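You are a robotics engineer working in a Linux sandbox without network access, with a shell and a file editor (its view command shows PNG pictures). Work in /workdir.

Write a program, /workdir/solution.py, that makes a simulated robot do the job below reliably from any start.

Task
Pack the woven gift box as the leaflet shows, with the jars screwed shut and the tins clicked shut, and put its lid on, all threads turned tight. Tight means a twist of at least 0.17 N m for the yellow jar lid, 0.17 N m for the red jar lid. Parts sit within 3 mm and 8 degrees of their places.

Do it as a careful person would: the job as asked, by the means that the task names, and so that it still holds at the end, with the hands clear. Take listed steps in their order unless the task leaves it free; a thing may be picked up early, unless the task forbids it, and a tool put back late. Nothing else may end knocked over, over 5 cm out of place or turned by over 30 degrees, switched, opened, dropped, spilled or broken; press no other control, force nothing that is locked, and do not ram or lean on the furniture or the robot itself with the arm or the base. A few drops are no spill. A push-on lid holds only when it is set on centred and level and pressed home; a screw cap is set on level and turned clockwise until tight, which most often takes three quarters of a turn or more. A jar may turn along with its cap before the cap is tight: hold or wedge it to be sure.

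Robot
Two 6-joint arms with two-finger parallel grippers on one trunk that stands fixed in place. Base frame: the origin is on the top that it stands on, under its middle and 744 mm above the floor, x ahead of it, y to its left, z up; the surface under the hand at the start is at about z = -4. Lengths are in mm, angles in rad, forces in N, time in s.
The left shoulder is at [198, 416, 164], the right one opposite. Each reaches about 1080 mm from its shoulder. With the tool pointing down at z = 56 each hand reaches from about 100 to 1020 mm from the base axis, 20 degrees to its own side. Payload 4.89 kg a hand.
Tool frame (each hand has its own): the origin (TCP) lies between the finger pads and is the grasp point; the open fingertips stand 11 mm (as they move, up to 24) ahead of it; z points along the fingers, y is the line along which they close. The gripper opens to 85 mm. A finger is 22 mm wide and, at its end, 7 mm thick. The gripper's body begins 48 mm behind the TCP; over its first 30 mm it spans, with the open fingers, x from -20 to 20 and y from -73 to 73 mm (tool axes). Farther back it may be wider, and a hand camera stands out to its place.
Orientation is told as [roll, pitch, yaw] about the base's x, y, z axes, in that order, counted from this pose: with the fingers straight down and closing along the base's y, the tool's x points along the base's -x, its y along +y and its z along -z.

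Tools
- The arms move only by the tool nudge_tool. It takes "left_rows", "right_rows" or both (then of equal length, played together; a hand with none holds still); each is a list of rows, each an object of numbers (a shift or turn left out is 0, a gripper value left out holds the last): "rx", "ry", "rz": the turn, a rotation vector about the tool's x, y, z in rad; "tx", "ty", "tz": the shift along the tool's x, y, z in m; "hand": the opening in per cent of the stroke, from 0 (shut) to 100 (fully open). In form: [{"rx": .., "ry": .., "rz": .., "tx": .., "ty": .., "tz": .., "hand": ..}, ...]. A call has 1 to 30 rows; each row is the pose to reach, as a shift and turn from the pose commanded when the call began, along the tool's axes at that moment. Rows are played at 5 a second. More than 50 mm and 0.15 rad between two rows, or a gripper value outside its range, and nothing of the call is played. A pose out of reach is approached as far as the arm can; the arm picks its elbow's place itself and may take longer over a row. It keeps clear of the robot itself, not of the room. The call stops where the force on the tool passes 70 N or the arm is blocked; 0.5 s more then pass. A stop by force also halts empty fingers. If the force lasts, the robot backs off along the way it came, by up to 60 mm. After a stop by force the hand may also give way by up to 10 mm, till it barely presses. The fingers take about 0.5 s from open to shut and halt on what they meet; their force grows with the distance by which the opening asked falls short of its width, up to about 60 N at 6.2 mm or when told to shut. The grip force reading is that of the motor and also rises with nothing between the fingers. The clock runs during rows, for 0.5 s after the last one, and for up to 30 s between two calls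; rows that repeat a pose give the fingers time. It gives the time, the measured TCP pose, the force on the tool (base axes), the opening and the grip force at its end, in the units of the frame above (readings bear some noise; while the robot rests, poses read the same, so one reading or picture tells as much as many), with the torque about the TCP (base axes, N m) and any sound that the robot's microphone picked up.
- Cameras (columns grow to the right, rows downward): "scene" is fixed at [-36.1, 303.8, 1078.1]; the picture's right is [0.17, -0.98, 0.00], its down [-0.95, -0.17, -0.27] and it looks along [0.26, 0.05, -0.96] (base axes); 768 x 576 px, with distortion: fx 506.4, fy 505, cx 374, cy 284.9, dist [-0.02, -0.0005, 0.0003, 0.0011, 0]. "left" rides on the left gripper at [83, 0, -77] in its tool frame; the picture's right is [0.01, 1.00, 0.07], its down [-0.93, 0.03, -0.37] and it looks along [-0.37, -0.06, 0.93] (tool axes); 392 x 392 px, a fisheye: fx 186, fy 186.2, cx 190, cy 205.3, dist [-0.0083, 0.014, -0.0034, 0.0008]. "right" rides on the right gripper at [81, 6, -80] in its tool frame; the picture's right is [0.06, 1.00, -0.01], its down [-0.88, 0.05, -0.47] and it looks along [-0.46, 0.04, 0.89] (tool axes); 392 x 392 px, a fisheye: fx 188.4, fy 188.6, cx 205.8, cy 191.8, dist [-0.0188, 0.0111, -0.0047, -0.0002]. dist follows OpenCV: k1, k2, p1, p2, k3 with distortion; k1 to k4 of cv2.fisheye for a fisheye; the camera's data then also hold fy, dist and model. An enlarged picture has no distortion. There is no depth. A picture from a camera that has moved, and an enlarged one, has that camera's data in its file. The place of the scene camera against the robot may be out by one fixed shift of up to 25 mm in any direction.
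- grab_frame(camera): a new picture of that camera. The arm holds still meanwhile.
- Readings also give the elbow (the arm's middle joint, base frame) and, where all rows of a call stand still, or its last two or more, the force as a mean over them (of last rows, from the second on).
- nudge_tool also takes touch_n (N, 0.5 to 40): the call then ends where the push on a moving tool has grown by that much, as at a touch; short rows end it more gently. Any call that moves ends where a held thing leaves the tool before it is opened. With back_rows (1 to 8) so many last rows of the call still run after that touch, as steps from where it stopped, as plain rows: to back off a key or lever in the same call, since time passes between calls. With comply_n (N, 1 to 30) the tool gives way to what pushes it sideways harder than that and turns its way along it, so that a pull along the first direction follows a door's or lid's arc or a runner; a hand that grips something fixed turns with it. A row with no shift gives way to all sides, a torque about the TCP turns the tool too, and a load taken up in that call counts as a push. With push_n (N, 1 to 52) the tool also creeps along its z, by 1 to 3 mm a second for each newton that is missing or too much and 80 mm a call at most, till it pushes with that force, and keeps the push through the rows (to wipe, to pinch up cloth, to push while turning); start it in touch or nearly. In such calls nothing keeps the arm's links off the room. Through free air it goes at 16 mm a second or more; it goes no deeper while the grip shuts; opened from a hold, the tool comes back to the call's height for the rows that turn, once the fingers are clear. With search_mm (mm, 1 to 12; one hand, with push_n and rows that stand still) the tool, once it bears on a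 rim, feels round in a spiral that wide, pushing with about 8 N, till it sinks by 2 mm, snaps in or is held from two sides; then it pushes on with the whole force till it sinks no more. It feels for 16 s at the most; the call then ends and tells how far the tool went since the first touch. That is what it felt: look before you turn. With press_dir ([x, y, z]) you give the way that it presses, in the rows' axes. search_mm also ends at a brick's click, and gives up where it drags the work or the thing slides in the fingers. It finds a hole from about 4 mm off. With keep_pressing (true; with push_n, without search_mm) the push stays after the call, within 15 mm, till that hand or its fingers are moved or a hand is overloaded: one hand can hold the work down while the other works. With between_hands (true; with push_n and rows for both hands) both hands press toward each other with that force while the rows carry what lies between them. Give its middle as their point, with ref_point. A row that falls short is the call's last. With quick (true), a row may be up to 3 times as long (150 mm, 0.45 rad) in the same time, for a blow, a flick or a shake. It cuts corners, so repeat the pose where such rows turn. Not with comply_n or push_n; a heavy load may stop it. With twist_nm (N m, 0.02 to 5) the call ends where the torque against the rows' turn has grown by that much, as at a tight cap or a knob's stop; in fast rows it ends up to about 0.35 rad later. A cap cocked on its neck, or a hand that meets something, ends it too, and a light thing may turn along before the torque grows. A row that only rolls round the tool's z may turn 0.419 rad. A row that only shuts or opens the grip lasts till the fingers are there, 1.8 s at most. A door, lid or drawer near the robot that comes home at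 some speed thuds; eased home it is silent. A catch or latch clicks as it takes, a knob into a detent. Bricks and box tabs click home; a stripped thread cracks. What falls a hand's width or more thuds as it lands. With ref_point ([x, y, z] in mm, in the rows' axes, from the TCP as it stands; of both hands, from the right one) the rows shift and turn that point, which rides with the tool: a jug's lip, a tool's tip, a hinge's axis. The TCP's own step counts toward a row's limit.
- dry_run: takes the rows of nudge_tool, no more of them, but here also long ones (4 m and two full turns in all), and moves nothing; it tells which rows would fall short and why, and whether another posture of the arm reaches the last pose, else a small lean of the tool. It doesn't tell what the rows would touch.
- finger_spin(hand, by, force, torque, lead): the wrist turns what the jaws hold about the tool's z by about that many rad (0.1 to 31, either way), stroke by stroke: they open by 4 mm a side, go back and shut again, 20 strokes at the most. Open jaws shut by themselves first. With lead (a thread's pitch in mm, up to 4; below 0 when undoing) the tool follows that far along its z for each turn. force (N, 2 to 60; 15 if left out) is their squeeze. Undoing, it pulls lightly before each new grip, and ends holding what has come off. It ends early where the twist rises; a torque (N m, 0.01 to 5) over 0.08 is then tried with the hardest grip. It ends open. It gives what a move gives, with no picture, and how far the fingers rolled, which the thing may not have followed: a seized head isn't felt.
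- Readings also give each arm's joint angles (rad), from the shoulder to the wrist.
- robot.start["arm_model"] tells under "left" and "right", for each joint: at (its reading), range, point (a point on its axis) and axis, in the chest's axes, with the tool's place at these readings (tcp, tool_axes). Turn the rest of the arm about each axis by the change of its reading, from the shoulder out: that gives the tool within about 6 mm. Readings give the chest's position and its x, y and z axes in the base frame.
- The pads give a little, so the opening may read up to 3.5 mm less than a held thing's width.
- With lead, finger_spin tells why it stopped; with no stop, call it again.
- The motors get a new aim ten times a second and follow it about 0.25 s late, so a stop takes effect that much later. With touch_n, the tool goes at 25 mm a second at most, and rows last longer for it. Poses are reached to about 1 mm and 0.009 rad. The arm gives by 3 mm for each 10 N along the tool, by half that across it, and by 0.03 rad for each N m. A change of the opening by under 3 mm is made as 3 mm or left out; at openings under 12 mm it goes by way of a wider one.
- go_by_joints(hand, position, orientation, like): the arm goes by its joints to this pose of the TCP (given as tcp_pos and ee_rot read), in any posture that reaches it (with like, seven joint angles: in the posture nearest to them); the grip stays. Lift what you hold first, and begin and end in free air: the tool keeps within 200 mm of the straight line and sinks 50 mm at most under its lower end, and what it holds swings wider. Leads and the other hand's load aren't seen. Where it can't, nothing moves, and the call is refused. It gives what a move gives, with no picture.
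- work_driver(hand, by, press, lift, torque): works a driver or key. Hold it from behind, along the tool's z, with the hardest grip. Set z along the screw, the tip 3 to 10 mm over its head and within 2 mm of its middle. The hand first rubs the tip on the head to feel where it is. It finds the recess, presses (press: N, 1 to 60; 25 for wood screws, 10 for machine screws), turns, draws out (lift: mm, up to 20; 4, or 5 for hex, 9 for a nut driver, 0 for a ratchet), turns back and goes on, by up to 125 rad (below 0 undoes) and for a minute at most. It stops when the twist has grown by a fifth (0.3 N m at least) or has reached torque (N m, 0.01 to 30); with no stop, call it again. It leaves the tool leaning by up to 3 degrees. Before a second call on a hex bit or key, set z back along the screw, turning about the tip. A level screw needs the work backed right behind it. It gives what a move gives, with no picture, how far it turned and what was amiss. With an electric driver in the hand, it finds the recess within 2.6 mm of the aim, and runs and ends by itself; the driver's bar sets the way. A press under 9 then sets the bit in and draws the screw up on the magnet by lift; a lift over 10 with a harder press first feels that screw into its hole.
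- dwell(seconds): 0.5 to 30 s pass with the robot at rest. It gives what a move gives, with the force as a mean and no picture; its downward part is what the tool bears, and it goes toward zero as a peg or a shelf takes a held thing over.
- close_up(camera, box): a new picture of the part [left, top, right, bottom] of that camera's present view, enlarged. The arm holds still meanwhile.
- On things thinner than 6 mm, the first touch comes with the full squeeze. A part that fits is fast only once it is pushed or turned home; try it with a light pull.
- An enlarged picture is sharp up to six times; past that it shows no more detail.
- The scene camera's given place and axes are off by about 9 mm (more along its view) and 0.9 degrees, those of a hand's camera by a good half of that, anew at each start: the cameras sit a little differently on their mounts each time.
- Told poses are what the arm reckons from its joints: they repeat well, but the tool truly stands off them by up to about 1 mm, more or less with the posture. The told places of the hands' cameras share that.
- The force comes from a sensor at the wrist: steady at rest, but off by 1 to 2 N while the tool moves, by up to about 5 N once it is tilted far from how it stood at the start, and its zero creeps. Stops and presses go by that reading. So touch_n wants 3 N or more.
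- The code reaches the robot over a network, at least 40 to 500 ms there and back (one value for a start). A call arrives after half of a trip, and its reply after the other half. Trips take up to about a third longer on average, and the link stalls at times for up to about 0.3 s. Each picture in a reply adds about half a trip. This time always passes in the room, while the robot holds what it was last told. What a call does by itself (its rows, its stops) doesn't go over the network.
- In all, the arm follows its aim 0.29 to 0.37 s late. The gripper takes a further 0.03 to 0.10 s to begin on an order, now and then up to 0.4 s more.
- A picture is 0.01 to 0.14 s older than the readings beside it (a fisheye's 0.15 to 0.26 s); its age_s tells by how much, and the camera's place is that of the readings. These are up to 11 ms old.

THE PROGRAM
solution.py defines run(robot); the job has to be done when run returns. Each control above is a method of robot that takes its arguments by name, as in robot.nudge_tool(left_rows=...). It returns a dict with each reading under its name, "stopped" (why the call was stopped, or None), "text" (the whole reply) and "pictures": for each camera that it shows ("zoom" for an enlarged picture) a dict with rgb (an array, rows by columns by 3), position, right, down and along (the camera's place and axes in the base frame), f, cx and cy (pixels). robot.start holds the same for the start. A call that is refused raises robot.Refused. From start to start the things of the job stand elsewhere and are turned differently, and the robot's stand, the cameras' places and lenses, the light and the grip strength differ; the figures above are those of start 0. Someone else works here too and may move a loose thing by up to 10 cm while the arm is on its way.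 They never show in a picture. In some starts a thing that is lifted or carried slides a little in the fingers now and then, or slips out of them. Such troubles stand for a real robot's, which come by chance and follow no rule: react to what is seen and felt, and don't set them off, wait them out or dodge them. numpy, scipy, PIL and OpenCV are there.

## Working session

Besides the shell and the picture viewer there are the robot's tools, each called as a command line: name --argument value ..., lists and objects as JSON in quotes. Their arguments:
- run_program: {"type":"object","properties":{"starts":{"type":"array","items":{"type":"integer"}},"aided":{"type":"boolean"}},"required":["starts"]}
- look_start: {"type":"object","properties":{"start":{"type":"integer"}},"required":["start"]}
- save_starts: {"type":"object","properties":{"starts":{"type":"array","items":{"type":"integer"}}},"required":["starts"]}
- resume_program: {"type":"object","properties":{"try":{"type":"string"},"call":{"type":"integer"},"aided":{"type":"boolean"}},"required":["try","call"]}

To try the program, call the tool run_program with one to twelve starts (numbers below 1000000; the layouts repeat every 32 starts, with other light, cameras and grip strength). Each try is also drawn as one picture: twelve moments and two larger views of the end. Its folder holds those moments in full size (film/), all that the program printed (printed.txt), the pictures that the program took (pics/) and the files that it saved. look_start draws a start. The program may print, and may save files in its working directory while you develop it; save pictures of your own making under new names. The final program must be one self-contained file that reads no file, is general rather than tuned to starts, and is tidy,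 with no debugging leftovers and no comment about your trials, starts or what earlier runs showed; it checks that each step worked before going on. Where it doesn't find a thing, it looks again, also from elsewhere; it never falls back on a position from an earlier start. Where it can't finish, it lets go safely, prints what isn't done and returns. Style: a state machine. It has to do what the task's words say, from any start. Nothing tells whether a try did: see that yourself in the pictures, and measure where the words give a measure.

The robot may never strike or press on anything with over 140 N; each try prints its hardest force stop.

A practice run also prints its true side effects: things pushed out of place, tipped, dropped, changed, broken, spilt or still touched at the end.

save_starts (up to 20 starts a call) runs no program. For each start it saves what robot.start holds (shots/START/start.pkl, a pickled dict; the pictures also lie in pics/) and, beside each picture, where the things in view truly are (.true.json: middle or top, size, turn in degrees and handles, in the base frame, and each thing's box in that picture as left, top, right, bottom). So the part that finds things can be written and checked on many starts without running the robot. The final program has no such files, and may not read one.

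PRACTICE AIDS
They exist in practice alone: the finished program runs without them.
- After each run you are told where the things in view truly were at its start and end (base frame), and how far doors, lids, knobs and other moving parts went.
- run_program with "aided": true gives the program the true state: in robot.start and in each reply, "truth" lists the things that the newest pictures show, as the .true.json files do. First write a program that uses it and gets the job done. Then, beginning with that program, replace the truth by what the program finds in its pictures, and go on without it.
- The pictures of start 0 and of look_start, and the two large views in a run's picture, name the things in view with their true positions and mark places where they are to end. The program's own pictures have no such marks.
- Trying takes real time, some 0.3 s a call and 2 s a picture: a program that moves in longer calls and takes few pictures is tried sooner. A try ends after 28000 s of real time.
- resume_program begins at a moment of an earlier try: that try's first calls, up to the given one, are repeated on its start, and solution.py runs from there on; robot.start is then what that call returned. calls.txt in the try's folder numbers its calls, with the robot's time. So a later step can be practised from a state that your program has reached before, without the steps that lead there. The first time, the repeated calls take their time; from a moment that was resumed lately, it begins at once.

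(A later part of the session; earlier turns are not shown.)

```bash
cd /workdir && cat dev/exp/h.py dev/lg.sh dev/sum.sh dev/hv.py; ls runs | tail -14; du -sh runs; df -h . | tail -1
```

```text
import sys,pickle,time,os,traceback
np.set_printoptions(linewidth=200,suppress=True,precision=1,floatmode='fixed')
META=[]; MEAS=[]; LAST={'tag':'','clock':0,'truth':[]}; TRUTH={}; NC=[0]
TN={'box':'woven gift box','yellow jar':'yellow turmeric jar','red jar':'red ginger jar','green tin':'green fingerroot tin','blue tin':'blue galangal tin','yellow lid':'yellow jar lid','red lid':'red jar lid','green lid':'green tin lid','blue lid':'blue tin lid','purple carton':'purple tea carton','white carton':'white tea carton','first short divider':'short divider','second short divider':'short divider'}
def note_truth(T):
    LAST['truth']=T; shorts=[t for t in T if t['name']=='short divider']
    for t in T:
        if t['name']!='short divider':
            o=TRUTH.get(t['name']); h=LAST.get('packer') and LAST['packer'].thing
            if o and 'centre' in t and t['name']!='leaflet' and t['name']!='rhizome' and norm(np.subtract(o['centre'],t['centre']))>6 and t['name'] not in LAST.get('touched',()): print('  MOVED',t['name'],o['centre'],t['centre'],t.get('tilt'))
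            TRUTH[t['name']]=t
    if len(shorts)==2: TRUTH['short divider 1'],TRUTH['short divider 2']=shorts
def true_of(thing):
    L=[t for t in LAST['truth'] if t['name']==TN.get(thing.name,thing.name) and 'centre' in t]
    return min(L,key=lambda t:norm(t['centre']-thing.pose.pos)) if L else None
_call=Rig.call
def call(self,control,**a):
    r=_call(self,control,**a); NC[0]+=1
    if 'truth' in r and r.get('pictures'): note_truth(r['truth'])
    LAST['r']=r; LAST['clock']=r.get('clock') or LAST.get('clock')
    if r.get('stopped') or a.get('push_n',0)>=12 or 'heard' in r:
        arm=self.arms['right_rows' in a]
        print('    #',NC[0],' '.join('%s=%s'%(k,v) for k,v in a.items() if 'rows' not in k),(r.get('stopped') or '').split(';')[0].replace('the force on the tool changed by as much as was asked','touch').replace('stopped in ',''),r.get('heard',''),arm.pose.pos,'yaw %.2f'%arm.pose.yaw,'lean',(arm.pose.rot[:2,2]*1000).astype(int),'F',arm.force.round().astype(int),'T',arm.torque[2],'w',arm.opening)
    return r
Rig.call=call
_picture=Camera.picture
def picture(self,data,of_load=False):
    p=_picture(self,data,of_load); arm=self.arm; p.index=len(META)
    META.append(dict({k:v for k,v in data.items() if k!='rgb'},balls=p.robot_balls.astype('f4'),tag=LAST['tag'],hand=arm.side,tcp=tuple(arm.pose),opening=arm.opening,truth=LAST.get('truth'),fix=tuple(self.correction),call=NC[0])); return p
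Camera.picture=picture
SHAPES={v:k for k,v in list(globals().items()) if isinstance(v,Shape)}
_fit=fit_edges
def fit_edges(*a,**k):
    LAST['fit']=f=_fit(*a,**k); return f
def record(kind,pictures,thing,**k):
    MEAS.append(dict(kind=kind,pics=[p.index for p in pictures],name=thing.name,shape=SHAPES[thing.shape],prior=tuple(thing.pose),scale=thing.scale,truth=true_of(thing),tag=LAST['tag'],**k))
def err(thing,pose):
    t=true_of(thing)
    if not t: return ''
    return 'err %s %s'%(pose.to_base(UP*thing.shape.height*thing.scale/2*(72/76 if thing.shape in(SHUT_JAR,SHUT_TIN) else 1))-t['centre'],'TILT %d'%t['tilt'] if t['tilt']>1 else '')
_measure=Bench.measure
def measure(self,pictures,thing,*a,**k):
    record('measure',pictures,thing,screens=[(tuple(b.pose),b.half,b.round) for b in self.screens(thing)]); old=thing.pose
    try: return _measure(self,pictures,thing,*a,**k)
    finally: f=LAST['fit']; print('   m%d'%(len(MEAS)-1),thing.name,f.pose.pos,'d',f.pose.pos-old.pos,'sup %.2f %.2f'%(f.support,f.weakest),err(thing,thing.pose if thing.pose is not old else f.pose@thing.stance(old.tips)),'tips %d'%thing.pose.tips if thing.pose.tips else '')
Bench.measure=measure
_photo=Bench.photo
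def photo(self,arm,thing,*a):
    p=_photo(self,arm,thing,*a)
    if thing is self.held:
        record('held',[p],thing); t=true_of(thing)
        if t: print('   h%d'%(len(MEAS)-1),'in hand true-assumed',(t['centre']-thing.points(UP*thing.shape.height/2))@arm.pose.rot,'tilt',t['tilt'],'w %.1f/%.1f'%(arm.opening,thing.width),arm.squeeze)
    return p
Bench.photo=photo
_cg=Hold.check_grip
def check_grip(self):
    try: _cg(self)
    finally:
        d=self.grip.pos-self.first_grip.pos
        print('   grip w %.1f/%.1f F %.0f'%(self.arm.opening,self.grasp.width,self.arm.squeeze),*(('first',self.first_shift,'sup %.2f'%LAST['fit'].support) if self.first_shift is not None else ()),'SLID %s'%d if d.any() else '')
Hold.check_grip=check_grip
_si=Hold.slot_in
def slot_in(self,t):
    try: r=_si(self,t); print('   height %.1f'%r); return r
    finally: d=(self.grip.pos-self.first_grip.pos)[2]; print('   felt dz %.1f'%d,'SLID' if abs(d)>3 else '')
Hold.slot_in=slot_in
_find=Bench.candidates
def candidates(self,pictures,thing,*a):
    r=sorted(_find(self,pictures,thing,*a),key=lambda c:-c[0]); print('   find',thing.name,[(round(float(c[0]),2),c[1].pose.tips) for c in r[:3]],*((r[0][1].pose.pos,err(r[0][1],r[0][1].pose)) if r else ())); return r
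Bench.candidates=candidates
class Dumper(pickle.Pickler):
    def persistent_id(self,o):
        if isinstance(o,Shape): return ('g',SHAPES[o])
        if isinstance(o,type) and globals().get(o.__name__) is o and o.__module__==__name__: return ('g',o.__name__)
        if o is LAST['packer'].rig.robot or o is LAST['packer'].bench.overview or isinstance(o,Setback) or type(o).__name__=='method': return ('n',)
DUMPED=[]
def dump(packer):
    m=str(packer.setback)
    if m not in DUMPED and len(DUMPED)<8:
        try: Dumper(open('state%d.pkl'%len(DUMPED),'wb')).dump(packer)
        except Exception as e: print('dump failed',e)
        DUMPED.append(m)
def wrap_state(name):
    f=getattr(Packer,name)
    def g(self):
        LAST['packer']=self; LAST['tag']=name; things=list(self.unchecked)
        if self.hold: LAST['touched']=[TN.get(self.thing.name,self.thing.name)]
        if name not in('choose','recover'): print(name.upper(),self.thing and self.thing.name,self.arm.side,'#',NC[0],'t',LAST['clock'],*('yaw %.1f lean %.1f'%(self.grasp_plan.tool(self.thing.pose).yaw,self.grasp_plan.local.lean),np.round(self.grasp_plan[3:5],1).tolist(),self.aside) if name=='grasp' else ())
        if name=='recover': dump(self)
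        r=f(self)
        if name=='check': print('   =>',[(t.name,np.round(t.misplacement(),2).tolist(),bool(t.packed)) for t in things])
        if name=='read_leaflet': print('   =>',[(t.name,np.sign(t.seat.pos[:2]).astype(int).tolist()) for t in self.steps if t.shape in(JAR,TIN,CARTON)])
        if name=='calibrate': b=self.bench; t=TRUTH.get('woven gift box'); print('   => scale %.3f table %.1f sup %.2f %.2f'%(b.box.scale,b.table,LAST['fit'].support,LAST['fit'].weakest),t and (round(t['size'][0]/188.2,3),t['foot_top_z']),err(b.box,b.box.pose))
        return r
    setattr(Packer,name,g)
for _s in State:
    if _s is not State.END: wrap_state(_s.name.lower())
_run=globals().get('run')
def run(robot):
    sys.stdout=open('log.txt','w',buffering=1); t0=time.time(); note_truth(robot.start.get('truth',[]))
    try: globals().get('main',_run)(robot)
    except Exception: traceback.print_exc(file=sys.stdout)
    finally: pickle.dump((META,TRUTH),open('meta.pkl','wb')); pickle.dump(MEAS,open('meas.pkl','wb')); print('real',round(time.time()-t0),'cpu',round(time.process_time()),'clock',LAST['clock'])
#!/bin/bash
# lg.sh START FROM_REGEX NLINES  (latest run of the start)
d=$(ls -d /workdir/runs/*_start$1 | tail -1); grep -m1 -A$3 -E "$2" $d/log.txt | sed -E 's/ \((right|left) hand\)//; s/the torque grew by the amount asked/TQ/; s/in hand true-assumed//; s/ +/ /g' | cut -c1-${W:-140}
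#!/bin/bash
# sum.sh RUN [starts] : setbacks and notable lines
r=$1; shift
for d in /workdir/runs/${r}_start*; do s=${d##*start}; [ $# -gt 0 ] && [[ ! " $* " =~ " $s " ]] && continue
echo "== $s"; awk '/^[A-Z_]+ /{st=$0; sub(/ t [0-9.]+.*/,"",st)} /^[A-Z_]+:|MOVED|SLID|TILT|False\)|Traceback|Error|Not done|packed and|^real/{print (($0~/^[A-Z_]+:|SLID/)? "[" st "] ":"") $0}' $d/log.txt | sed -E 's/\] [A-Z_]+: /] /' | cut -c1-${W:-200} | awk '{k=$0; gsub(/[-0-9. ]+/,"",k); if(k==p){n++}else{if(n)print "   ...x" n; n=0; print}; p=k}END{if(n)print "   ...x" n}'; done
import sys; sys.path.insert(0,'/workdir/dev')
from lib import *
def meas(s):
    d=rundir(s); P,T,cams=load2(d); M=pickle.load(open(d+'/meas.pkl','rb')); return {p.index:p for p in P},M
if __name__=='__main__':
    ims=[];lab=[]
    for a in sys.argv[2:]:
        s,ks=a.split(':'); P,M=meas(int(s) if s.isdigit() else s)
        for k in ks.split(','):
            m=M[int(k)]
            for i in m['pics']:
                p=P[i]; ims.append(draw(p,globals()[m['shape']].edges.placed(Pose(*m['prior']),m['scale']))); lab.append(f"{s}:{k} {m['name']}")
    sheet(ims,int(sys.argv[1]),labels=lab)
030_start51
030_start52
031_start199
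031_start201
031_start202
031_start204
031_start205
031_start209
031_start215
031_start216
031_start219
031_start221
031_start223
031_start224
3.9G	runs
/dev/vda        252G  5.4G   76G   7% /
```

```bash
cd /workdir && W=170 dev/lg.sh 224 '^GRASP red lid' 50; echo; W=170 dev/lg.sh 215 '^FASTEN red lid' 22
```

```text
GRASP red lid left # 376 t 712.9 yaw -0.8 lean 0.0 [10, 18] False
 m51 red lid [233.0 615.0 -3.7] d [ 0.1 0.2 -0.1] sup 0.98 0.98 
 m52 red lid [233.1 615.1 -3.6] d [0.1 0.0 0.1] sup 0.97 0.95 
 grip w 42.0/42.5 F 55 first [-0.4 0.0 0.2] sup 0.98 
CARRY red lid left # 385 t 725.4
 m54 red jar [319.1 412.5 0.8] d [-0.1 -0.3 -1.3] sup 0.89 0.80 
 grip w 42.4/42.5 F 49 first [-0.4 0.0 0.2] sup 0.51 SLID [ 6.8 0.0 11.2]
SET_LID_ON red lid left # 393 t 746.4
 # 396 push_n=12 [312.7 410.7 93.6] yaw -2.87 lean [0 0] F [-1 -1 12] T 0.03 w 42.4
 # 397 push_n=12 [312.8 410.7 93.5] yaw -2.86 lean [0 0] F [-1 -1 12] T 0.01 w 42.4
 # 398 push_n=12 twist_nm=0.09 row 9: TQ [312.9 410.8 93.7] yaw 2.48 lean [0 0] F [0 0 1] T 0.02 w 42.4
FASTEN red lid left # 400 t 763.3
 m56 red jar [319.1 411.1 0.2] d [ 0.7 4.5 -0.7] sup 0.60 0.57 
FASTEN: the red lid is not where it was last seen
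SEARCH red lid left # 405 t 775.5
 find red lid []
SEARCH: the red lid is not where it was last seen
SEARCH red lid left # 415 t 788.9
 find red lid [(0.37, 1)] [ 67.4 323.2 16.4] 
GRASP red lid left # 425 t 803.0 yaw -2.0 lean 0.8 [10, 18] True
 m57 red lid [ 61.9 313.1 -3.7] d [ -5.5 -10.1 -20.1] sup 0.67 0.54 tips 1
 grip w 42.4/42.5 F 70 
PUT_ASIDE red lid left # 434 t 819.4
PUT_ASIDE: the left arm fell short of [ 51.0 297.0 104.0] (the rows fell short)
RECOVER: the left arm fell short of [ 28.0 256.0 166.0] (the rows fell short)
PUT_ASIDE red lid left # 438 t 825.1
 # 440 touch_n=4 row 13: touch [411.9 636.0 25.4] yaw -0.79 lean [ 499 -502] F [1 0 0] T -0.05 w 42.4
GRASP red lid left # 442 t 841.3 yaw -1.6 lean 0.0 [10, 18] False
 m58 red lid [419.1 628.9 -3.7] d [ 0.7 -0.6 -1.5] sup 0.98 0.98 tips 2
GRASP: the red lid is the other way up
GRASP red lid left # 445 t 846.5 yaw 1.3 lean 0.8 [10, 18] True
 m59 red lid [418.6 629.2 -3.7] d [ -0.5 0.3 -15.5] sup 0.94 0.92 tips 2
 grip w 42.4/42.5 F 69 
PUT_ASIDE red lid left # 454 t 867.0
 # 457 touch_n=4 row 13: touch [313.4 733.7 27.1] yaw -0.79 lean [ 500 -498] F [1 0 1] T -0.09 w 42.4
GRASP red lid left # 459 t 884.5 yaw 2.4 lean 0.8 [10, 18] True
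 m60 red lid [326.3 718.7 -3.7] d [ 4.6 -6.7 -21.1] sup 0.73 0.72 tips 1
 grip w 42.0/42.5 F 69 
PUT_ASIDE red lid left # 468 t 904.0
 # 471 touch_n=4 row 13: touch [466.1 615.3 23.1] yaw 1.57 lean [ -1 -713] F [ 1 -1 0] T -0.13 w 42.0
GRASP red lid left # 473 t 920.2 yaw -1.6 lean 0.0 [10, 18] False
 m61 red lid [466.4 606.1 -3.7] d [0.3 0.0 0.1] sup 0.98 0.98 
 m62 red lid [466.4 606.1 -4.2] d [-0.0 0.0 -0.5] sup 0.44 0.03 
GRASP: the red lid is not where it was last seen
SEARCH red lid left # 479 t 933.4
 find red lid [(0.9, 0), (0.9, 0), (0.31, 1)] [547.5 661.6 -4.1] 
GRASP red lid left # 489 t 945.9 yaw 0.0 lean 0.0 [10, 18] False
 m63 red lid [547.5 661.5 -3.7] d [-0.1 -0.1 0.4] sup 0.98 0.98 
 m64 red lid [547.5 661.6 -3.8] d [ 0.0 0.1 -0.1] sup 0.96 0.94 
 grip w 42.0/42.5 F 69 first [-0.1 0.0 -0.0] sup 0.98 
CARRY red lid left # 498 t 960.0

FASTEN red lid left # 345 t 703.2
 m48 red jar [294.5 -64.5 2.7] d [-0.3 -0.0 1.0] sup 0.99 0.98 
 # 352 touch_n=4 row 12: touch [294.7 -64.5 100.4] yaw 2.12 lean [ 0 -2] F [-1 0 2] T 0.0 w 28.7
 # 353 push_n=18 [294.7 -64.7 99.7] yaw 2.12 lean [-1 1] F [-2 0 18] T -0.01 w 25.2
 # 354 push_n=36 [294.6 -65.2 99.3] yaw 2.12 lean [ 1 -2] F [-2 1 36] T 0.0 w 26.9
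 # 355 push_n=52 [293.8 -62.7 78.4] yaw 2.12 lean [-3 1] F [ 0 -3 39] T -0.03 w 71.6
FASTEN: the push did not take (None)
 # 356 row 6: the held thing left the tool [292.6 -60.6 101.5] yaw 2.12 lean [-9 5] F [0 0 0] T -0.02 w 30.4
FASTEN red lid left # 357 t 732.7
 m49 red jar [297.3 -60.8 2.4] d [ 2.8 3.7 -0.2] sup 0.94 0.88 
 # 363 touch_n=4 row 12: touch [297.7 -61.2 100.6] yaw 2.12 lean [2 0] F [-1 0 1] T 0.0 w 28.7
 # 364 push_n=18 [297.5 -60.7 99.0] yaw 2.12 lean [ 3 -5] F [-1 0 17] T 0.0 w 31.3
 # 365 push_n=36 [297.7 -61.4 99.6] yaw 2.12 lean [1 1] F [-1 1 35] T -0.01 w 25.2
 # 366 push_n=52 [298.1 -61.5 97.5] yaw 2.12 lean [2 0] F [-1 0 48] T 0.01 w 34.3
 # 367 push_n=52 [297.9 -61.5 97.6] yaw 2.12 lean [2 0] F [ 0 0 52] T 0.0 w 33.7
 # 368 push_n=52 twist_nm=0.24000000000000002 [298.0 -61.0 97.0] yaw 0.63 lean [1 6] F [ 0 2 52] T 0.02 w 33.2
 # 369 push_n=52 twist_nm=0.22000000000000003 [298.3 -60.7 96.1] yaw -0.86 lean [9 0] F [ 1 0 53] T 0.01 w 33.7
 # 370 push_n=52 twist_nm=0.23 row 8: TQ [298.0 -60.8 98.7] yaw -1.18 lean [5 0] F [-1 1 7] T -0.05 w 26.0
CHECK red lid left # 371 t 773.3
 m50 box [316.0 -2.1 -3.3] d [1.4 2.2 0.2] sup 0.73 0.54 
 m51 red jar [299.8 -60.9 1.1] d [ 0.6 -2.2 -1.5] sup 0.99 0.98 
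 => [('red jar', [2.43, 0.47, 0.0], False)]
GRASP red jar left # 377 t 778.3 yaw 0.2 lean 0.0 [10, 18] False
```

```bash
cd /workdir && python3 dev/hv.py 3 224:53,55,56 2>&1 | tail -3; for d in runs/02[6-7]_start* runs/031_start*; do echo -n "${d##*start}: "; awk '/^[A-Z_]+ /{st=$1} st=="FASTEN" && /push_n=(36|45|52)/{printf "%d ", $NF} END{print ""}' $d/log.txt; done
```

```text
48: 27 26 26 26 26 24 26 29 29 29 29 22 
49: 28 30 30 27 29 30 30 28 30 31 30 
50: 30 30 30 30 30 29 30 30 30 30 30 30 30 30 30 29 
51: 28 27 27 27 25 29 29 29 29 25 
52: 26 28 28 25 27 29 29 17 28 28 27 
54: 29 31 31 31 31 28 30 31 31 32 23 29 29 29 
55: 27 28 28 28 28 25 27 30 31 27 33 26 
56: 29 29 29 28 26 29 29 29 29 27 
192: 31 30 30 30 30 28 30 31 31 31 31 29 31 
27: 32 34 34 34 31 32 32 32 32 30 
30: 35 36 36 32 31 31 31 31 31 29 31 31 
57: 28 29 27 27 25 27 32 32 27 24 30 29 
63: 26 26 26 24 25 26 26 24 
66: 26 26 26 25 27 26 26 26 25 28 
90: 28 28 28 28 25 28 32 31 31 25 
93: 29 29 29 29 26 28 28 28 28 26 
199: 27 26 26 26 25 26 27 27 27 26 
201: 26 25 25 22 31 27 29 25 26 
202: 19 32 32 28 30 29 29 28 
204: 30 31 31 31 30 31 31 31 31 28 
205: 28 28 28 28 27 30 32 32 32 27 
209: 30 31 31 29 29 31 31 29 30 30 
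215: 23 32 35 33 34 25 26 71 25 34 33 33 33 26 
216: 29 30 30 30 26 29 28 28 28 26 
219: 34 35 35 35 31 31 34 34 34 31 33 33 34 38 
221: 30 31 31 31 25 30 30 30 30 29 30 
223: 28 27 27 25 28 27 27 25 
224: 31 32 32 32 32 30 30 30 30 30 30 28 
```

View /workdir/v/a.png

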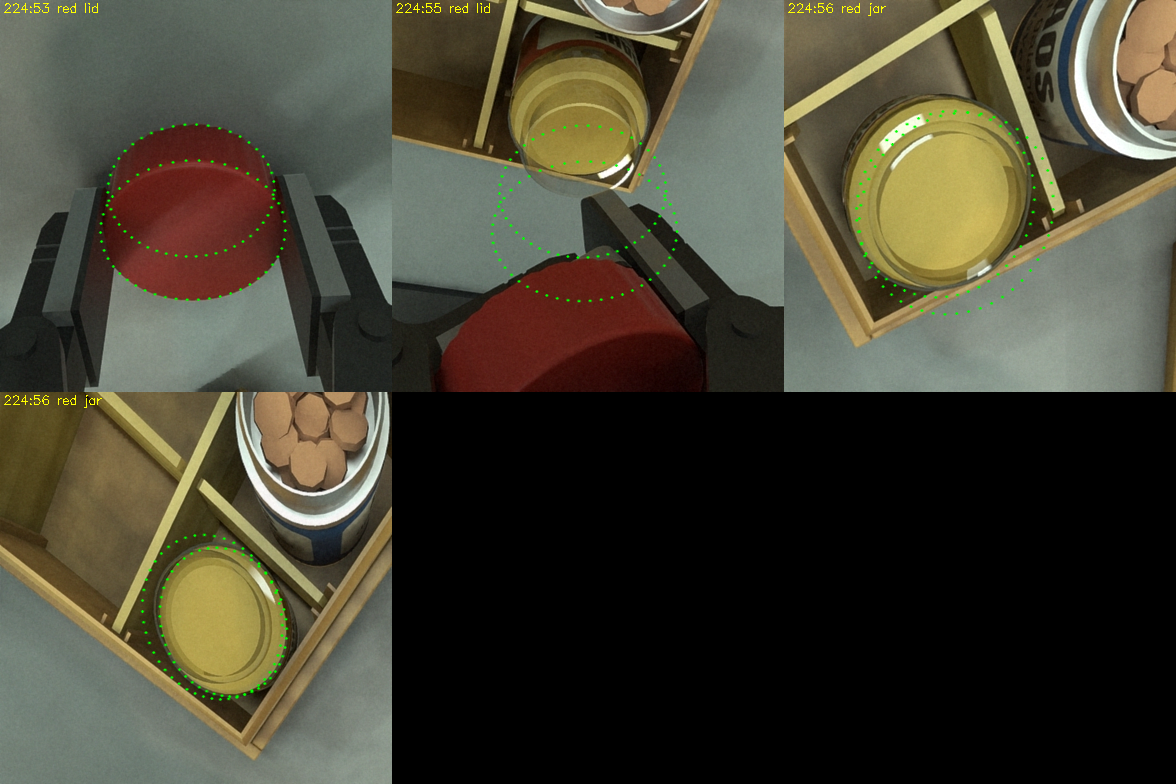

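```bash
cd /workdir && grep -h -E "grip w.*first" runs/02[67]_start*/log.txt runs/031_start*/log.txt | sed -E 's/.*sup //' | sort | awk '{printf "%s | ", $0}' | sed -E 's/ +/ /g' | cut -c1-900; echo; grep -h -E "grip w.*first.*SLID" runs/02[0-7]_start*/log.txt runs/031_start*/log.txt | cut -c1-120; grep -n "LEAST_SUPPORT" dev/src/*.py
```

```text
0.41 | 0.51 SLID [ 6.8 0.0 11.2] | 0.53 SLID [3.7 0.0 0.0] | 0.54 | 0.54 SLID [ 0.0 0.0 15.6] | 0.57 SLID [3.9 0.0 0.0] | 0.64 | 0.70 | 0.74 | 0.75 | 0.75 | 0.77 | 0.77 | 0.78 | 0.78 | 0.79 | 0.79 | 0.79 | 0.79 | 0.80 | 0.80 | 0.80 | 0.80 | 0.80 | 0.81 | 0.81 | 0.81 | 0.81 | 0.82 | 0.82 | 0.82 | 0.82 | 0.82 | 0.82 | 0.82 | 0.82 | 0.82 | 0.82 | 0.82 SLID [-1.4 0.0 0.0] | 0.82 SLID [0.0 0.0 4.0] | 0.84 | 0.84 | 0.84 | 0.84 | 0.84 | 0.84 | 0.84 | 0.84 | 0.84 | 0.84 | 0.84 | 0.84 | 0.84 | 0.84 | 0.84 | 0.85 | 0.85 | 0.86 | 0.86 | 0.86 | 0.86 | 0.86 | 0.86 | 0.86 | 0.86 | 0.86 | 0.86 | 0.86 | 0.86 | 0.86 | 0.86 SLID [ 0.0 0.0 -4.2] | 0.87 | 0.87 | 0.87 SLID [0.0 0.0 3.1] | 0.88 | 0.88 | 0.88 | 0.88 | 0.88 | 0.88 | 0.88 | 0.88 | 0.88 | 0.88 | 0.88 SLID [ 0.0 0.0 -1.9] | 0.89 | 0.89 | 0.89 | 0.89 | 0.89 | 0.89 | 0.89 | 0.89 | 0.89 | 0.89 | 0.89 | 0.89 | 0.89 | 0.89 | 0.89 | 0.89 SLID [ 0.0 0.0 

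   grip w 40.8/40.9 F 39 first [0.0 0.0 0.0] sup 0.83 SLID [-5.8  0.0 -4.0]
   grip w 25.6/25.8 F 96 first [0.0 0.0 0.0] sup 0.57 SLID [3.9 0.0 0.0]
   grip w 25.6/25.8 F 96 first [0.0 0.0 0.0] sup 0.53 SLID [3.7 0.0 0.0]
   grip w 40.3/41.1 F 47 first [-0.1  0.0  0.5] sup 0.87 SLID [0.0 0.0 3.1]
   grip w 24.5/25.1 F 50 first [ 0.0 -0.0  0.3] sup 0.82 SLID [0.0 0.0 4.0]
   grip w 40.7/40.9 F 43 first [-0.5  0.0  1.2] sup 0.86 SLID [ 0.0  0.0 -4.2]
   grip w 41.6/41.9 F 44 first [-0.2  0.0  0.1] sup 0.93 SLID [0.0 0.0 5.6]
   grip w 24.3/24.6 F 42 first [ 1.5 -0.0  0.6] sup 0.82 SLID [-1.4  0.0  0.0]
   grip w 43.2/43.7 F 31 first [-0.6 -0.0  0.3] sup 0.89 SLID [ 0.0  0.0 -2.5]
   grip w 41.7/41.6 F 37 first [-0.3  0.0 -0.2] sup 0.54 SLID [ 0.0  0.0 15.6]
   grip w 39.0/39.6 F 57 first [-0.1  0.0  0.7] sup 0.88 SLID [ 0.0  0.0 -1.9]
   grip w 41.3/41.3 F 35 first [-0.1 -0.0 -0.4] sup 0.91 SLID [0.0 0.0 4.2]
   grip w 40.3/40.8 F 46 first [-0.7 -0.0  0.7] sup 0.93 SLID [ 0.0  0.0 -6.3]
   grip w 42.4/42.5 F 49 first [-0.4  0.0  0.2] sup 0.51 SLID [ 6.8  0.0 11.2]
dev/src/70_bench.py:14:LEAST_SCORE, LEAST_DIVIDER_SCORE, LEAST_SUPPORT = 0.09, 0.27, 0.42
dev/src/70_bench.py:213:        if min(fit.support - 0.2, fit.weakest + 0.12) < LEAST_SUPPORT:
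dev/src/70_bench.py:244:            if min(fit.support, fit.weakest + 0.22) > LEAST_SUPPORT:
dev/src/70_bench.py:291:        if fit.support < LEAST_SUPPORT:
dev/src/85_hold.py:47:        if fit.support < LEAST_SUPPORT:
```

```bash
cd /workdir && cat dev/src/70_bench.py dev/src/80_grasps.py
```

```text
# ---------------------------------------------------------------- keeping track of the table

SURVEY = {       # x, y, z, yaw and lean of the tool; together the pictures cover the work area
    "right": [(450, -250, 280, 0.0, 0), (370, -300, 280, -1.6, 0.2), (230, -130, 260, 3.1, 0),
              (420, -80, 260, 1.6, 0.2), (380, 260, 260, 1.5, 0), (170, 190, 260, 2.4, 0.15),
              (110, 170, 260, 1.7, 0.1), (330, 40, 260, 3.1, -0.25)],
    "left": [(20, 790, 280, -2.4, 0.1), (180, 800, 280, 3.0, 0.2), (400, 760, 280, 1.5, 0),
             (430, 520, 300, 0.3, 0), (410, 560, 260, 3.0, 0.2), (400, 330, 260, 2.0, 0),
             (440, 300, 260, 0.2, -0.1), (420, 60, 260, -1.2, 0.2), (200, 130, 260, -2.8, 0),
             (330, 60, 260, 0, 0.2)]}
SWEEP = [(-2.5, 0, 0), (-1.9, 0.3, 20), (-1.25, 0, 40), (-0.6, -0.3, 30), (0, 0, 0),
         (0.6, 0.3, 0), (1.25, 0, 40), (1.9, -0.3, 30), (2.5, 0, 0)]       # yaw, lean and rise
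UNSEEN_ROOM = [Block.standing([0, 0], 0, 3000, 3000, 90), Block.standing([1600, 0], 0, 1000, 3000, 900)]
LEAST_SCORE, LEAST_DIVIDER_SCORE, LEAST_SUPPORT = 0.09, 0.27, 0.42


class Bench:
    """What is known of the things on the table, and the ways of looking at them."""

    def __init__(self, rig):
        self.rig = rig
        self.cameras = {arm: Camera(rig, arm) for arm in rig.arms}
        self.things = all_things()
        self.box, self.leaflet = self.things["box"], self.things["leaflet"]
        self.holder = self.things["divider holder"]
        self.dividers = [thing for thing in self.things.values() if thing.shape in DIVIDERS]
        self.table = -4.0
        self.ground = None
        self.room = None              # on the ground's grid, how far it is to anything foreign
        self.held = None
        self.measured_by = None       # the arm that last measured the box
        self.overview = {}
        self.calibrated = []
        rig.obstacles = self.obstacles

    def standing(self, ignore=()):
        return [thing for thing in self.things.values()
                if thing.pose and thing is not self.held and thing not in ignore and not thing.merged]

    def contents(self):
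        return [thing for thing in self.standing() if thing.near_place]

    def packing(self):
        return [self.box] + self.contents()

    def obstacles(self, ignore):
        if not self.leaflet.pose:
            return UNSEEN_ROOM
        sheet = self.leaflet.pose
        wall = Block.standing(self.leaflet.points([0, 170, 0]) + 500 * sheet.rot[:, 1], sheet.bearing,
                              3000, 500, 900)
        return ([Block.standing([0, 0], 0, 3000, 3000, self.table), wall]
                + [block for thing in self.standing(ignore) for block in thing.blocks])

    def note(self, thing, pose):
        """Takes down a new pose. The box keeps its front, and what is in it moves with it."""
        if thing is self.box and thing.pose:
            pose = pose.turned(np.pi * (pose.rot[:, 0] @ thing.pose.rot[:, 0] < 0))
            for content in self.contents():
                content.pose = pose @ thing.pose.inverse() @ content.pose
        thing.pose = pose

    def go(self, arm, goal, **how):
        """Travels low with a load or over a short way, else high over whatever else stands about."""
        far = self.held is None and norm((goal.pos - arm.aim.pos)[:2]) > 300
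        self.rig.travel(arm, goal, CRUISE if far else 0.0, **how)

    def park(self, arm):
        parks = [park for park in self.rig.parks(arm) if abs(park.pos[1]) > 450]
        self.rig.travel(arm, parks[0], CRUISE)

    def view(self, arm, subject, place, yaw, **how):
        self.go(arm, self.cameras[arm].viewpoint(subject, place, yaw), rest=3, **how)

    def photo(self, arm, thing, margin=14.0):
        return self.cameras[arm].zoom(thing.points(thing.shape.corners(margin)), thing is self.held)

    # -- finding

    def survey(self, attempt):
        """Takes pictures of the whole work area, from both hands."""
        rise = 20.0 * (attempt % 4)
        for arm in reversed(self.rig.arms):
            camera, pictures = self.cameras[arm], []
            for x, y, z, yaw, lean in SURVEY[arm.side]:
                try:
                    self.rig.travel(arm, Pose.down([x, y, z + rise], yaw + rise / 60, lean), CRUISE, rest=3)
                except Slipped:
                    raise
                except Setback:
                    continue
                pictures.append(camera.frame())
            self.overview[arm] = pictures
            if arm not in self.calibrated:
                calibrate(camera, pictures)

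    def look_round(self, arm, centre, height, radius, count, field=None):
        """Pictures from all round a spot, enlarged to this half width if one is given."""
        pictures, camera, yaw = [], self.cameras[arm], arm.pose.yaw
        for angle in yaw + np.arange(count) * 2 * np.pi / count:
            self.view(arm, centre, at_height(centre, height) + radius * heading(angle), yaw)
            if field:
                picture = camera.zoom(at_height(centre, self.table + 40) + ring(field, 0).points)
            else:
                picture = camera.frame()
            pictures.append(self.ground.balance(picture))
        return pictures

    def candidates(self, pictures, thing, area, fallen):
        """Where these pictures may show the thing, with scores."""
        ignore, step, feet = [thing], 4.0, [self.table]
        if thing in self.dividers:
            ignore, step, feet = [thing, self.holder], 1.0, [self.table, self.table + 4.5]
        elif thing is self.box:
            ignore = self.packing()
            thing = replace(thing, tint=Mixed(part.tint for part in ignore))
        elif thing.shape.half[0] < 30:
            ignore += [self.box] + self.dividers
        stances = (0, 1) if fallen and thing.shape in LYING else (0,)
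        unsure = 0.05 if thing is self.leaflet or not self.calibrated else 0.0
        for tips, foot in itertools.product(stances, feet):
            for score, seen in sightings(pictures, thing.stand_in(tips), self.standing(ignore),
                                         area, step, foot, unsure):
                guess = replace(thing, pose=seen.pose @ thing.stance(tips), scale=seen.scale)
                score *= 0.5 ** sum(norm((guess.pose.pos - spot)[:2]) < 10 for spot in thing.refuted)
                if score > (LEAST_DIVIDER_SCORE if thing in self.dividers else LEAST_SCORE):
                    yield score, guess

    def find(self, pictures, things, centre, reach, fallen=False):
        """Takes down the likeliest places of things within reach of a centre; True if all were found."""
        area, sites, guesses = np.clip(centre[:2] + [[-reach], [reach]], *WORK_AREA), [], {}
        weights = np.zeros((len(things), 32 * len(things)))
        for row, thing in enumerate(things):
            for score, guess in self.candidates(pictures, thing, area, fallen):
                sites.append(guess.pose.pos[:2])
                cell = row, np.argmax(norm(sites - sites[-1]) < 25)
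                weight = np.sqrt(score * np.exp(-(norm(sites[-1] - centre[:2]) / reach) ** 2))
                if weight > weights[cell]:
                    weights[cell], guesses[cell] = weight, guess
        found = [cell for cell in zip(*linear_sum_assignment(-weights)) if cell in guesses]
        for cell in found:
            self.note(things[cell[0]], guesses[cell].pose)
            things[cell[0]].scale = guesses[cell].scale
        return len(found) == len(things)

    def take_stock(self, things, fallen=False):
        """Finds things in the survey's pictures, rather near the box than far from it."""
        pictures = sum(self.overview.values(), [])
        self.ground = Ground(pictures, self.table)
        centre, reach = (self.box.pose.pos, 650) if self.box.pose else (WORK_AREA.mean(0), 1000)
        return self.find(pictures, things, centre, reach, fallen)

    def map_room(self):
        """The table is the job's own between its things; elsewhere it may end or be someone else's."""
        points, things = self.ground.points, self.standing([self.leaflet])
        balls = np.dstack([points, np.full(points.shape[:2], 30)])
        known = np.any([thing.blocks[0].gaps(balls) < 0 for thing in things], 0)
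        bounds = ConvexHull([thing.pose.pos[:2] for thing in things + [self.leaflet]]).equations
        own = (points[..., :2] @ bounds[:, :2].T + bounds[:, 2]).max(-1) < 30
        bare = ndimage.median_filter(self.ground.bare | known, 3)
        self.room = own * ndimage.distance_transform_edt(bare) * Ground.STEP

    def find_dividers(self, arm, centre):
        """Looks closely round a spot for the dividers that are not yet in the box."""
        pictures = self.look_round(arm, centre, self.table + 290, 45, 3, field=170)
        loose = [thing for thing in self.dividers if not thing.packed and thing is not self.held]
        for thing in loose:
            thing.pose = None
        for thing in loose:
            self.find(pictures, [thing], centre, 190)

    def search(self, arm, thing, attempt):
        """Looks for a thing round where it was last seen; on later attempts all over the table."""
        if thing in self.dividers:
            if attempt > 1:
                self.survey(attempt)
                self.take_stock([self.holder])
            last = (attempt < 2 and thing.pose or self.holder.pose or self.box.pose).pos
            self.find_dividers(arm, last + 50 * min(attempt, 3) * heading(2.4 * attempt))
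            return bool(thing.pose)
        if attempt > 1 or not thing.pose:
            self.survey(attempt + 1)
            return self.take_stock([thing], fallen=attempt > 0)
        last = thing.pose.pos
        pictures = self.look_round(arm, last, self.table + 280 + 50 * attempt, 80 + 30 * attempt, 5)
        return self.find(pictures, [thing], last, 230 + 110 * attempt, fallen=True)

    # -- measuring

    def sweep(self, arm):
        """Calibrates a camera by turning it over the box; the first time also sizes the box."""
        def poses(spot):
            facing = arm.mirror * arm.polar(Pose.down(spot, 0))[0]
            wanted = [Pose.down(spot + rise * UP, facing + yaw, lean) for yaw, lean, rise in SWEEP]
            return [pose for pose, gap in zip(wanted, self.rig.own_gaps(arm, wanted)) if gap > 20]

        camera, box, frames, zooms = self.cameras[arm], self.box, [], []
        shifts = sorted(lattice(np.array([100, 0, 0]), np.array([0, 100, 0]), 50), key=norm)
        for pose in max((poses(box.pose.pos + shift + 155 * UP) for shift in shifts), key=len):
            self.go(arm, pose, rest=3)
            frames.append(camera.frame())
            zooms.append(self.photo(arm, box, 25))
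        calibrate(camera, self.overview[arm] + frames + zooms)
        if not self.calibrated:
            self.size_up(zooms)
        self.calibrated.append(arm)

    def size_up(self, pictures):
        """The empty box tells the table's height and the size of all the parts."""
        box = self.box
        fit = fit_edges(pictures, BOX.edges, box.pose, box.scale, freedoms((2, 2, 2), (0, 0, 0.02), 0.02),
                        (2.5, 1.5, 0.8, 0.6), screens=self.screens(box))
        if min(fit.support - 0.2, fit.weakest + 0.12) < LEAST_SUPPORT:
            raise Missing(box)
        box.pose, self.table = fit.pose, fit.pose.pos[2]
        for thing in self.things.values():
            if thing is not self.leaflet:
                thing.scale, thing.pose = fit.scale, thing.pose and thing.pose.at_height(self.table)

    def screens(self, thing):
        """The blocks that may hide parts of a thing."""
        through = [thing, self.leaflet] + ([self.box] + self.dividers if thing in self.dividers else [])
        return [block for other in self.standing(through) if norm(other.pose.pos - thing.pose.pos) < 220
                for block in other.blocks]

    def footing(self, thing):
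        """The height of what a thing is taken to stand on."""
        if thing.near_place and not thing.pose.tips:
            return thing.place.pos[2]
        return thing.pose.pos[2] if thing.shape in (BOX, *DIVIDERS) else self.table

    def fitted(self, pictures, thing, doubt):
        """The stand-in of a thing, settled onto the pictures' edges."""
        seen, screens = thing.stand_in(thing.pose.tips), self.screens(thing)
        shape, last = seen.shape, seen.pose
        spins = np.arange(-4, 5) / max(shape.half) if shape.period else [0.0]
        shifts = lattice(doubt * last.rot[:, 0], doubt * last.rot[:, 1], 0.6)
        free = freedoms((2, 2, 0.3 * (len(pictures) > 1 and not thing.pose.tips)),
                        (0, 0, 0.03 * bool(shape.period)))
        for foot in (self.footing(thing), last.pos[2]):
            pose = search_edges(pictures, shape.edges, last.at_height(foot), thing.scale, shifts,
                                np.outer(spins, UP), 0.5, screens)
            fit = fit_edges(pictures, shape.edges, pose, thing.scale, free, (1.0, 0.7, 0.6), screens=screens)
            if min(fit.support, fit.weakest + 0.22) > LEAST_SUPPORT:
                return replace(seen, pose=fit.pose)
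        raise Missing(thing)

    def measure(self, pictures, thing, doubt=10.0):
        """Takes a thing's pose from close pictures; it has to be within doubt of the last one."""
        tips, axis = thing.pose.tips, thing.pose.rot[:, 2]
        seen = self.fitted(pictures, thing, doubt)
        if thing.shape not in (BOX, *DIVIDERS) and not thing.near_place and seen.pose.pos[2] < self.table + 3:
            seen.pose = seen.pose.at_height(self.table)
        if tips == 1 and thing.shape in TALL_SHAPES and not top_is_ahead(pictures, seen):
            seen.pose = seen.pose.turned(np.pi)
        if seen.shape in CAPS:
            tips = 2 * is_hollow(pictures, seen)
        self.note(thing, seen.pose @ thing.stance(tips))
        thing.refuted.clear()
        if thing.pose.rot[:, 2] @ axis < 0:
            raise Setback(f"the {thing.name} is the other way up")

    def inspect(self, arm, things, yaw, height, beyond=0.0):
        """Measures things from two sides, with the camera this high and this far past them."""
        subject = np.mean([thing.summit for thing in things], 0)
        pictures = {thing: [] for thing in things}
        for side in (-1, 1):
            place = at_height(subject, height) + beyond * heading(yaw)
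            self.view(arm, subject, place + 38 * side * heading(yaw + np.pi / 2), yaw)
            for thing in things:
                pictures[thing].append(self.photo(arm, thing))
        for thing in things:
            self.measure(pictures[thing], thing)
        if self.box in things:
            self.measured_by = arm
        return pictures

    # -- the leaflet

    def read_leaflet(self, arm):
        """The colour that the leaflet's picture of the filled box shows in each cell."""
        leaflet, camera = self.leaflet, self.cameras[arm]
        spots = np.array(list(DRAWN_CELLS.values()), float)

        def on_sheet(points):
            return leaflet.points(SHEET.to_base(points))

        self.view(arm, on_sheet(spots.mean(0)), on_sheet([40, 250, 250]), leaflet.pose.bearing + np.pi / 2)
        fit = fit_edges([camera.frame()], LEAFLET.edges, leaflet.pose, leaflet.scale,
                        freedoms((5, 5, 2), (0, 0, 0.02)), (10, 5, 3), 0.8)
        if fit.support < LEAST_SUPPORT:
            raise Missing(leaflet)
        leaflet.pose = fit.pose
        picture = camera.zoom(on_sheet(spots.mean(0) + ring(55, 0).points))

        def shades(points):
            return picture.pick(picture.shades, picture.project(on_sheet(points)))

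        paper = np.median(shades(spots.mean(0) + ring(42, 0).points), 0)
        shifts = lattice(np.array([5, 0, 0]), np.array([0, 5, 0]), 1.0)
        dots = shifts[:, None, None] + spots[:, None] + ring(2.5, 0, count=10).points
        suits = np.stack([tint.match(shades(dots) - paper).mean(-1) for tint in INKS.values()], -1)
        suit = max(suits, key=lambda table: table[linear_sum_assignment(-table)].sum())
        cells, inks = linear_sum_assignment(-suit)
        if np.sort(suit[cells, inks])[1] < 0.4:
            raise Setback("the leaflet could not be read")
        return {list(INKS)[ink]: list(DRAWN_CELLS)[cell] for cell, ink in zip(cells, inks)}


# ---------------------------------------------------------------- choosing how to take and set down

RELEASE_GAP = 4.5
WAISTS = (40.0, 28.0, 14.0)   # the heights at which a leaning hand takes a tall thing
RELAY_COST = 2.0              # of first bringing a thing within easier reach


class Grasp(namedtuple("Grasp", "arm local width depth gap stance", defaults=(0, Pose.upright([0, 0, 0])))):
    """A way to take a thing.

    local is the tool's pose against it; the fingers reach over it by depth and open wider by gap.
    stance is how the thing is set down from it.
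    """

    def tool(self, pose):
        """The tool's pose that holds the thing in this pose."""
        return pose @ self.local

    def before(self, pose):
        """The pose from which the fingers go round the thing."""
        return self.tool(pose).ahead(-self.depth - 25)

    def has_room(self, rig, pose, ignore):
        """Whether the hand can come to a thing in this pose, and lift it from there."""
        tool = self.tool(pose)
        way = straight(tool, self.before(pose), 15) + [tool, tool.shifted(100 * UP)]
        gaps = rig.own_gaps(self.arm, way, opening=self.width + self.gap, load=NO_LOAD, ignore=ignore)
        return gaps.min() > -1 and rig.can_make_way(self.arm, way)


def by_the_top(arm, thing, leans=(0.0,)):
    """Grasps at a thing's upper end, with their costs."""
    shape = thing.shape
    yaws = shape.turns() + (np.pi / 2 if shape is WOVEN_LID else 0)
    depths = (shape.depth, 0.75 * shape.depth, 6.0)
    for yaw, lean, along, depth in itertools.product(yaws, leans, shape.hold_at, depths):
        corner = 11 * lean        # a leaning finger meets the thing nearer to its lower corner
        z = max(shape.height * thing.scale - depth, 3 + (11 - abs(corner)) * abs(np.sin(lean)))
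        local = (Pose.down(z * UP + along * heading(yaw), yaw, lean)
                 @ Pose.upright([-corner, 0, -tip_ahead(thing.width)]))
        yield (0.1 * shape.hold_at.index(along) + 3 * (1 - depth / shape.depth),
               Grasp(arm, local, thing.width, depth))


def by_the_waist(arm, thing, leans):
    """Leaning grasps round a tall thing's body, with their costs.

    The pads have to reach its widest part, while its near end stays clear of the knuckles.
    """
    shape, scale = thing.shape, thing.scale
    width = 2 * shape.half[0] * scale
    flank = width / (2 if shape.period else 4)
    for yaw, lean, waist in itertools.product(shape.turns(), leans, WAISTS):
        near_end = scale * max(np.subtract((0, shape.top[2]), waist) * np.cos(lean)) + flank * abs(np.sin(lean))
        reach = min(9, 32 - near_end)
        if reach + 11 / abs(np.tan(lean)) > 16 - flank:
            local = Pose.down(waist * scale * UP, yaw, lean).ahead(reach - tip_ahead(width))
            yield 0.02 * (WAISTS[0] - waist), Grasp(arm, local, width, 48)


def tipped_up(tool, thing):
    """How the tool can stand a thing up; one that is upside down it can only bring onto its side."""
    if thing.pose.tips < 2:
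        return Pose.upright([0, 0, 0])
    hinge = unit(np.cross(UP, tool.rot[:, 2]))
    return Pose(thing.shape.half[0] * thing.scale * UP, turn(hinge * np.pi / 2) @ thing.pose.rot)


def leaning(arm, thing):
    """Grasps that reach further than upright ones, or take a fallen thing: to stand it up, or as it lies."""
    tall, tips = thing.shape in TALL_SHAPES, thing.pose.tips
    leans = [(0.25, 0.5, 0.75), (0.62, 0.79, 0.95) + tall * (1.25, 1.57, 1.9, 2.2), (0.01, 0.3, 0.62, 0.79, 0.95)]
    for cost, grasp in (by_the_waist if tall else by_the_top)(arm, thing, np.outer(leans[tips], (1, -1)).flat):
        if tips == 2:
            grasp = grasp._replace(local=thing.stance(tips) @ grasp.local)
        first = grasp.tool(thing.pose)
        if first.rot[2, 2] > -0.4 or abs(first.rot[2, 1]) > 0.6:
            continue
        for stance, more in ((tipped_up(first, thing), 0), (thing.stance(tips), 1.5 * RELAY_COST)):
            last = grasp.tool(stance)
            balls = placed_balls(hand_balls(grasp.width), *last)
            if last.lean < 1.0 and (balls[:, 2] > balls[:, 3]).all():
                yield (cost + more + 1.5 * max(first.lean, last.lean) + abs(first.rot[2, 1]),
                       grasp._replace(stance=stance))
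                break


def easiest_grasp(bench, thing, options):
    """Of these grasps of one arm, the easiest where the thing is, and its cost."""
    rig, pose, box = bench.rig, thing.pose, bench.box
    own_costs, options = zip(*options)
    arm = options[0].arm
    tools = [grasp.tool(pose) for grasp in options]
    raised = [tool.shifted(100 * UP) for tool in tools]
    outward = (pose.pos - box.pose.pos) / max(norm(pose.pos - box.pose.pos), 300)
    own_costs = [cost - 0.05 * outward @ tool.rot[:, 0]
                 + sum(0.3 + (old.apart(tool) < 30) for old_arm, old in thing.failed if old_arm is arm)
                 for cost, tool in zip(own_costs, tools)]
    ignore = [box] + bench.dividers if thing.near_place and thing.shape in DIVIDERS else [thing]
    found = []
    for gap, gap_cost in ((18, 0.0), (10, 0.25), (5, 0.7)):
        how = dict(opening=options[0].width + gap, ignore=ignore)
        costs = (rig.strain(arm, tools, least=-1, **how) + 0.5 * rig.strain(arm, raised, **how)
                 + 0.5 * rig.strain(arm, [grasp.before(pose) for grasp in options], **how))
        found += [(cost + gap_cost, i, gap) for i, cost in enumerate(costs + own_costs)]
    for cost, i, gap in sorted(found)[:80]:
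        grasp = options[i]._replace(gap=gap)
        if np.isfinite(cost) and grasp.has_room(rig, pose, ignore):
            return cost, grasp
    return np.inf, None


def easiest_turn(bench, grasp, thing, place):
    """Of the poses that put the thing at this place, the easiest for the hand, and its cost."""
    rig, arm = bench.rig, grasp.arm
    options = [place.turned(angle) for angle in thing.shape.turns()]
    tools = [grasp.tool(pose) for pose in options]
    ignore = [thing, thing.host] + (bench.dividers if thing.shape in DIVIDERS else [])
    how = dict(opening=grasp.width + RELEASE_GAP, load=NO_LOAD, ignore=ignore)
    costs = (rig.strain(arm, tools, least=-5, **how)
             + 0.5 * rig.strain(arm, [tool.shifted(90 * UP) for tool in tools], **how)
             + [0.02 * abs(arm.polar(tool)[3] - arm.polar(arm.pose)[3]) for tool in tools])
    return costs.min(), options[costs.argmin()]


def choose_grasp(bench, thing, at_work):
    """How to take the thing, and whether it first has to be stood up or brought nearer."""
    def packing_cost(grasp):
        return (easiest_turn(bench, grasp, thing, thing.place)[0] + (grasp.arm not in bench.calibrated)
                + (2.0 if thing.near_place else 0.2) * (grasp.arm is not at_work))

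    arms, options = bench.rig.arms, [(np.inf, None, False)]
    relay = RELAY_COST + min(packing_cost(next(by_the_top(arm, thing))[1]) for arm in arms)
    if thing.shape in DIVIDERS or thing.near_place or not free_spots(bench, thing):
        relay = np.inf
    for arm in [] if thing.pose.tips else arms:
        cost, grasp = easiest_grasp(bench, thing, by_the_top(arm, thing))
        if grasp:
            options += [(cost + packing_cost(grasp), grasp, False), (cost + relay, grasp, True)]
    if all(cost > relay for cost, _, _ in options):
        for arm in arms:
            cost, grasp = easiest_grasp(bench, thing, leaning(arm, thing))
            options.append((cost + relay, grasp, True))
    _, grasp, aside = min(options, key=lambda option: option[0])
    if not grasp:
        raise Missing(thing, "cannot be taken where it seems to be")
    return grasp, aside


def free_spots(bench, thing):
    """Spots among the job's things with room for this one; nearest the box first."""
    radius = norm(thing.shape.half) * thing.scale
    spots = bench.ground.points[::3, ::3][bench.room[::3, ::3] > radius + 15]
    balls = np.c_[spots + 10 * UP, np.full(len(spots), radius + 22)]
    clear = np.all([block.gaps(balls) > 0 for block in bench.obstacles([thing])[1:]], 0)
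    return sorted(spots[clear], key=lambda spot: norm(spot - bench.box.pose.pos))[:150]


def resting_place(bench, grasp, thing):
    """A pose on the table that this grasp can put the thing in, from where it is easily taken."""
    def strain(way, poses):
        how = dict(opening=way.width + RELEASE_GAP, load=NO_LOAD, ignore=[thing])
        return (rig.strain(way.arm, [way.tool(pose) for pose in poses], least=-1, **how)
                + rig.strain(way.arm, [way.before(pose).shifted(30 * UP) for pose in poses], **how))

    rig, best, stance = bench.rig, (np.inf, None), grasp.stance
    ways = leaning(grasp.arm, replace(thing, pose=stance)) if stance.tips else by_the_top(bench.calibrated[0], thing)
    next_grasp = min(ways, key=lambda way: way[0])[1]
    for spot in free_spots(bench, thing):
        detour = norm(spot - bench.box.pose.pos) / 500
        if detour + 0.2 > best[0]:
            break
        poses = [Pose.upright(spot, yaw) @ stance for yaw in np.arange(12) * np.pi / 6]
        later = 0.5 * strain(next_grasp, poses)
        costs = detour + strain(grasp, poses) + (later if stance.tips else later.min())
        if costs.min() < best[0] and grasp._replace(gap=RELEASE_GAP).has_room(rig, poses[costs.argmin()], [thing]):
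            best = (costs.min(), poses[costs.argmin()])
    if best[1] is None:
        raise Setback(f"there is no free spot for the {thing.name}")
    return best[1]
```

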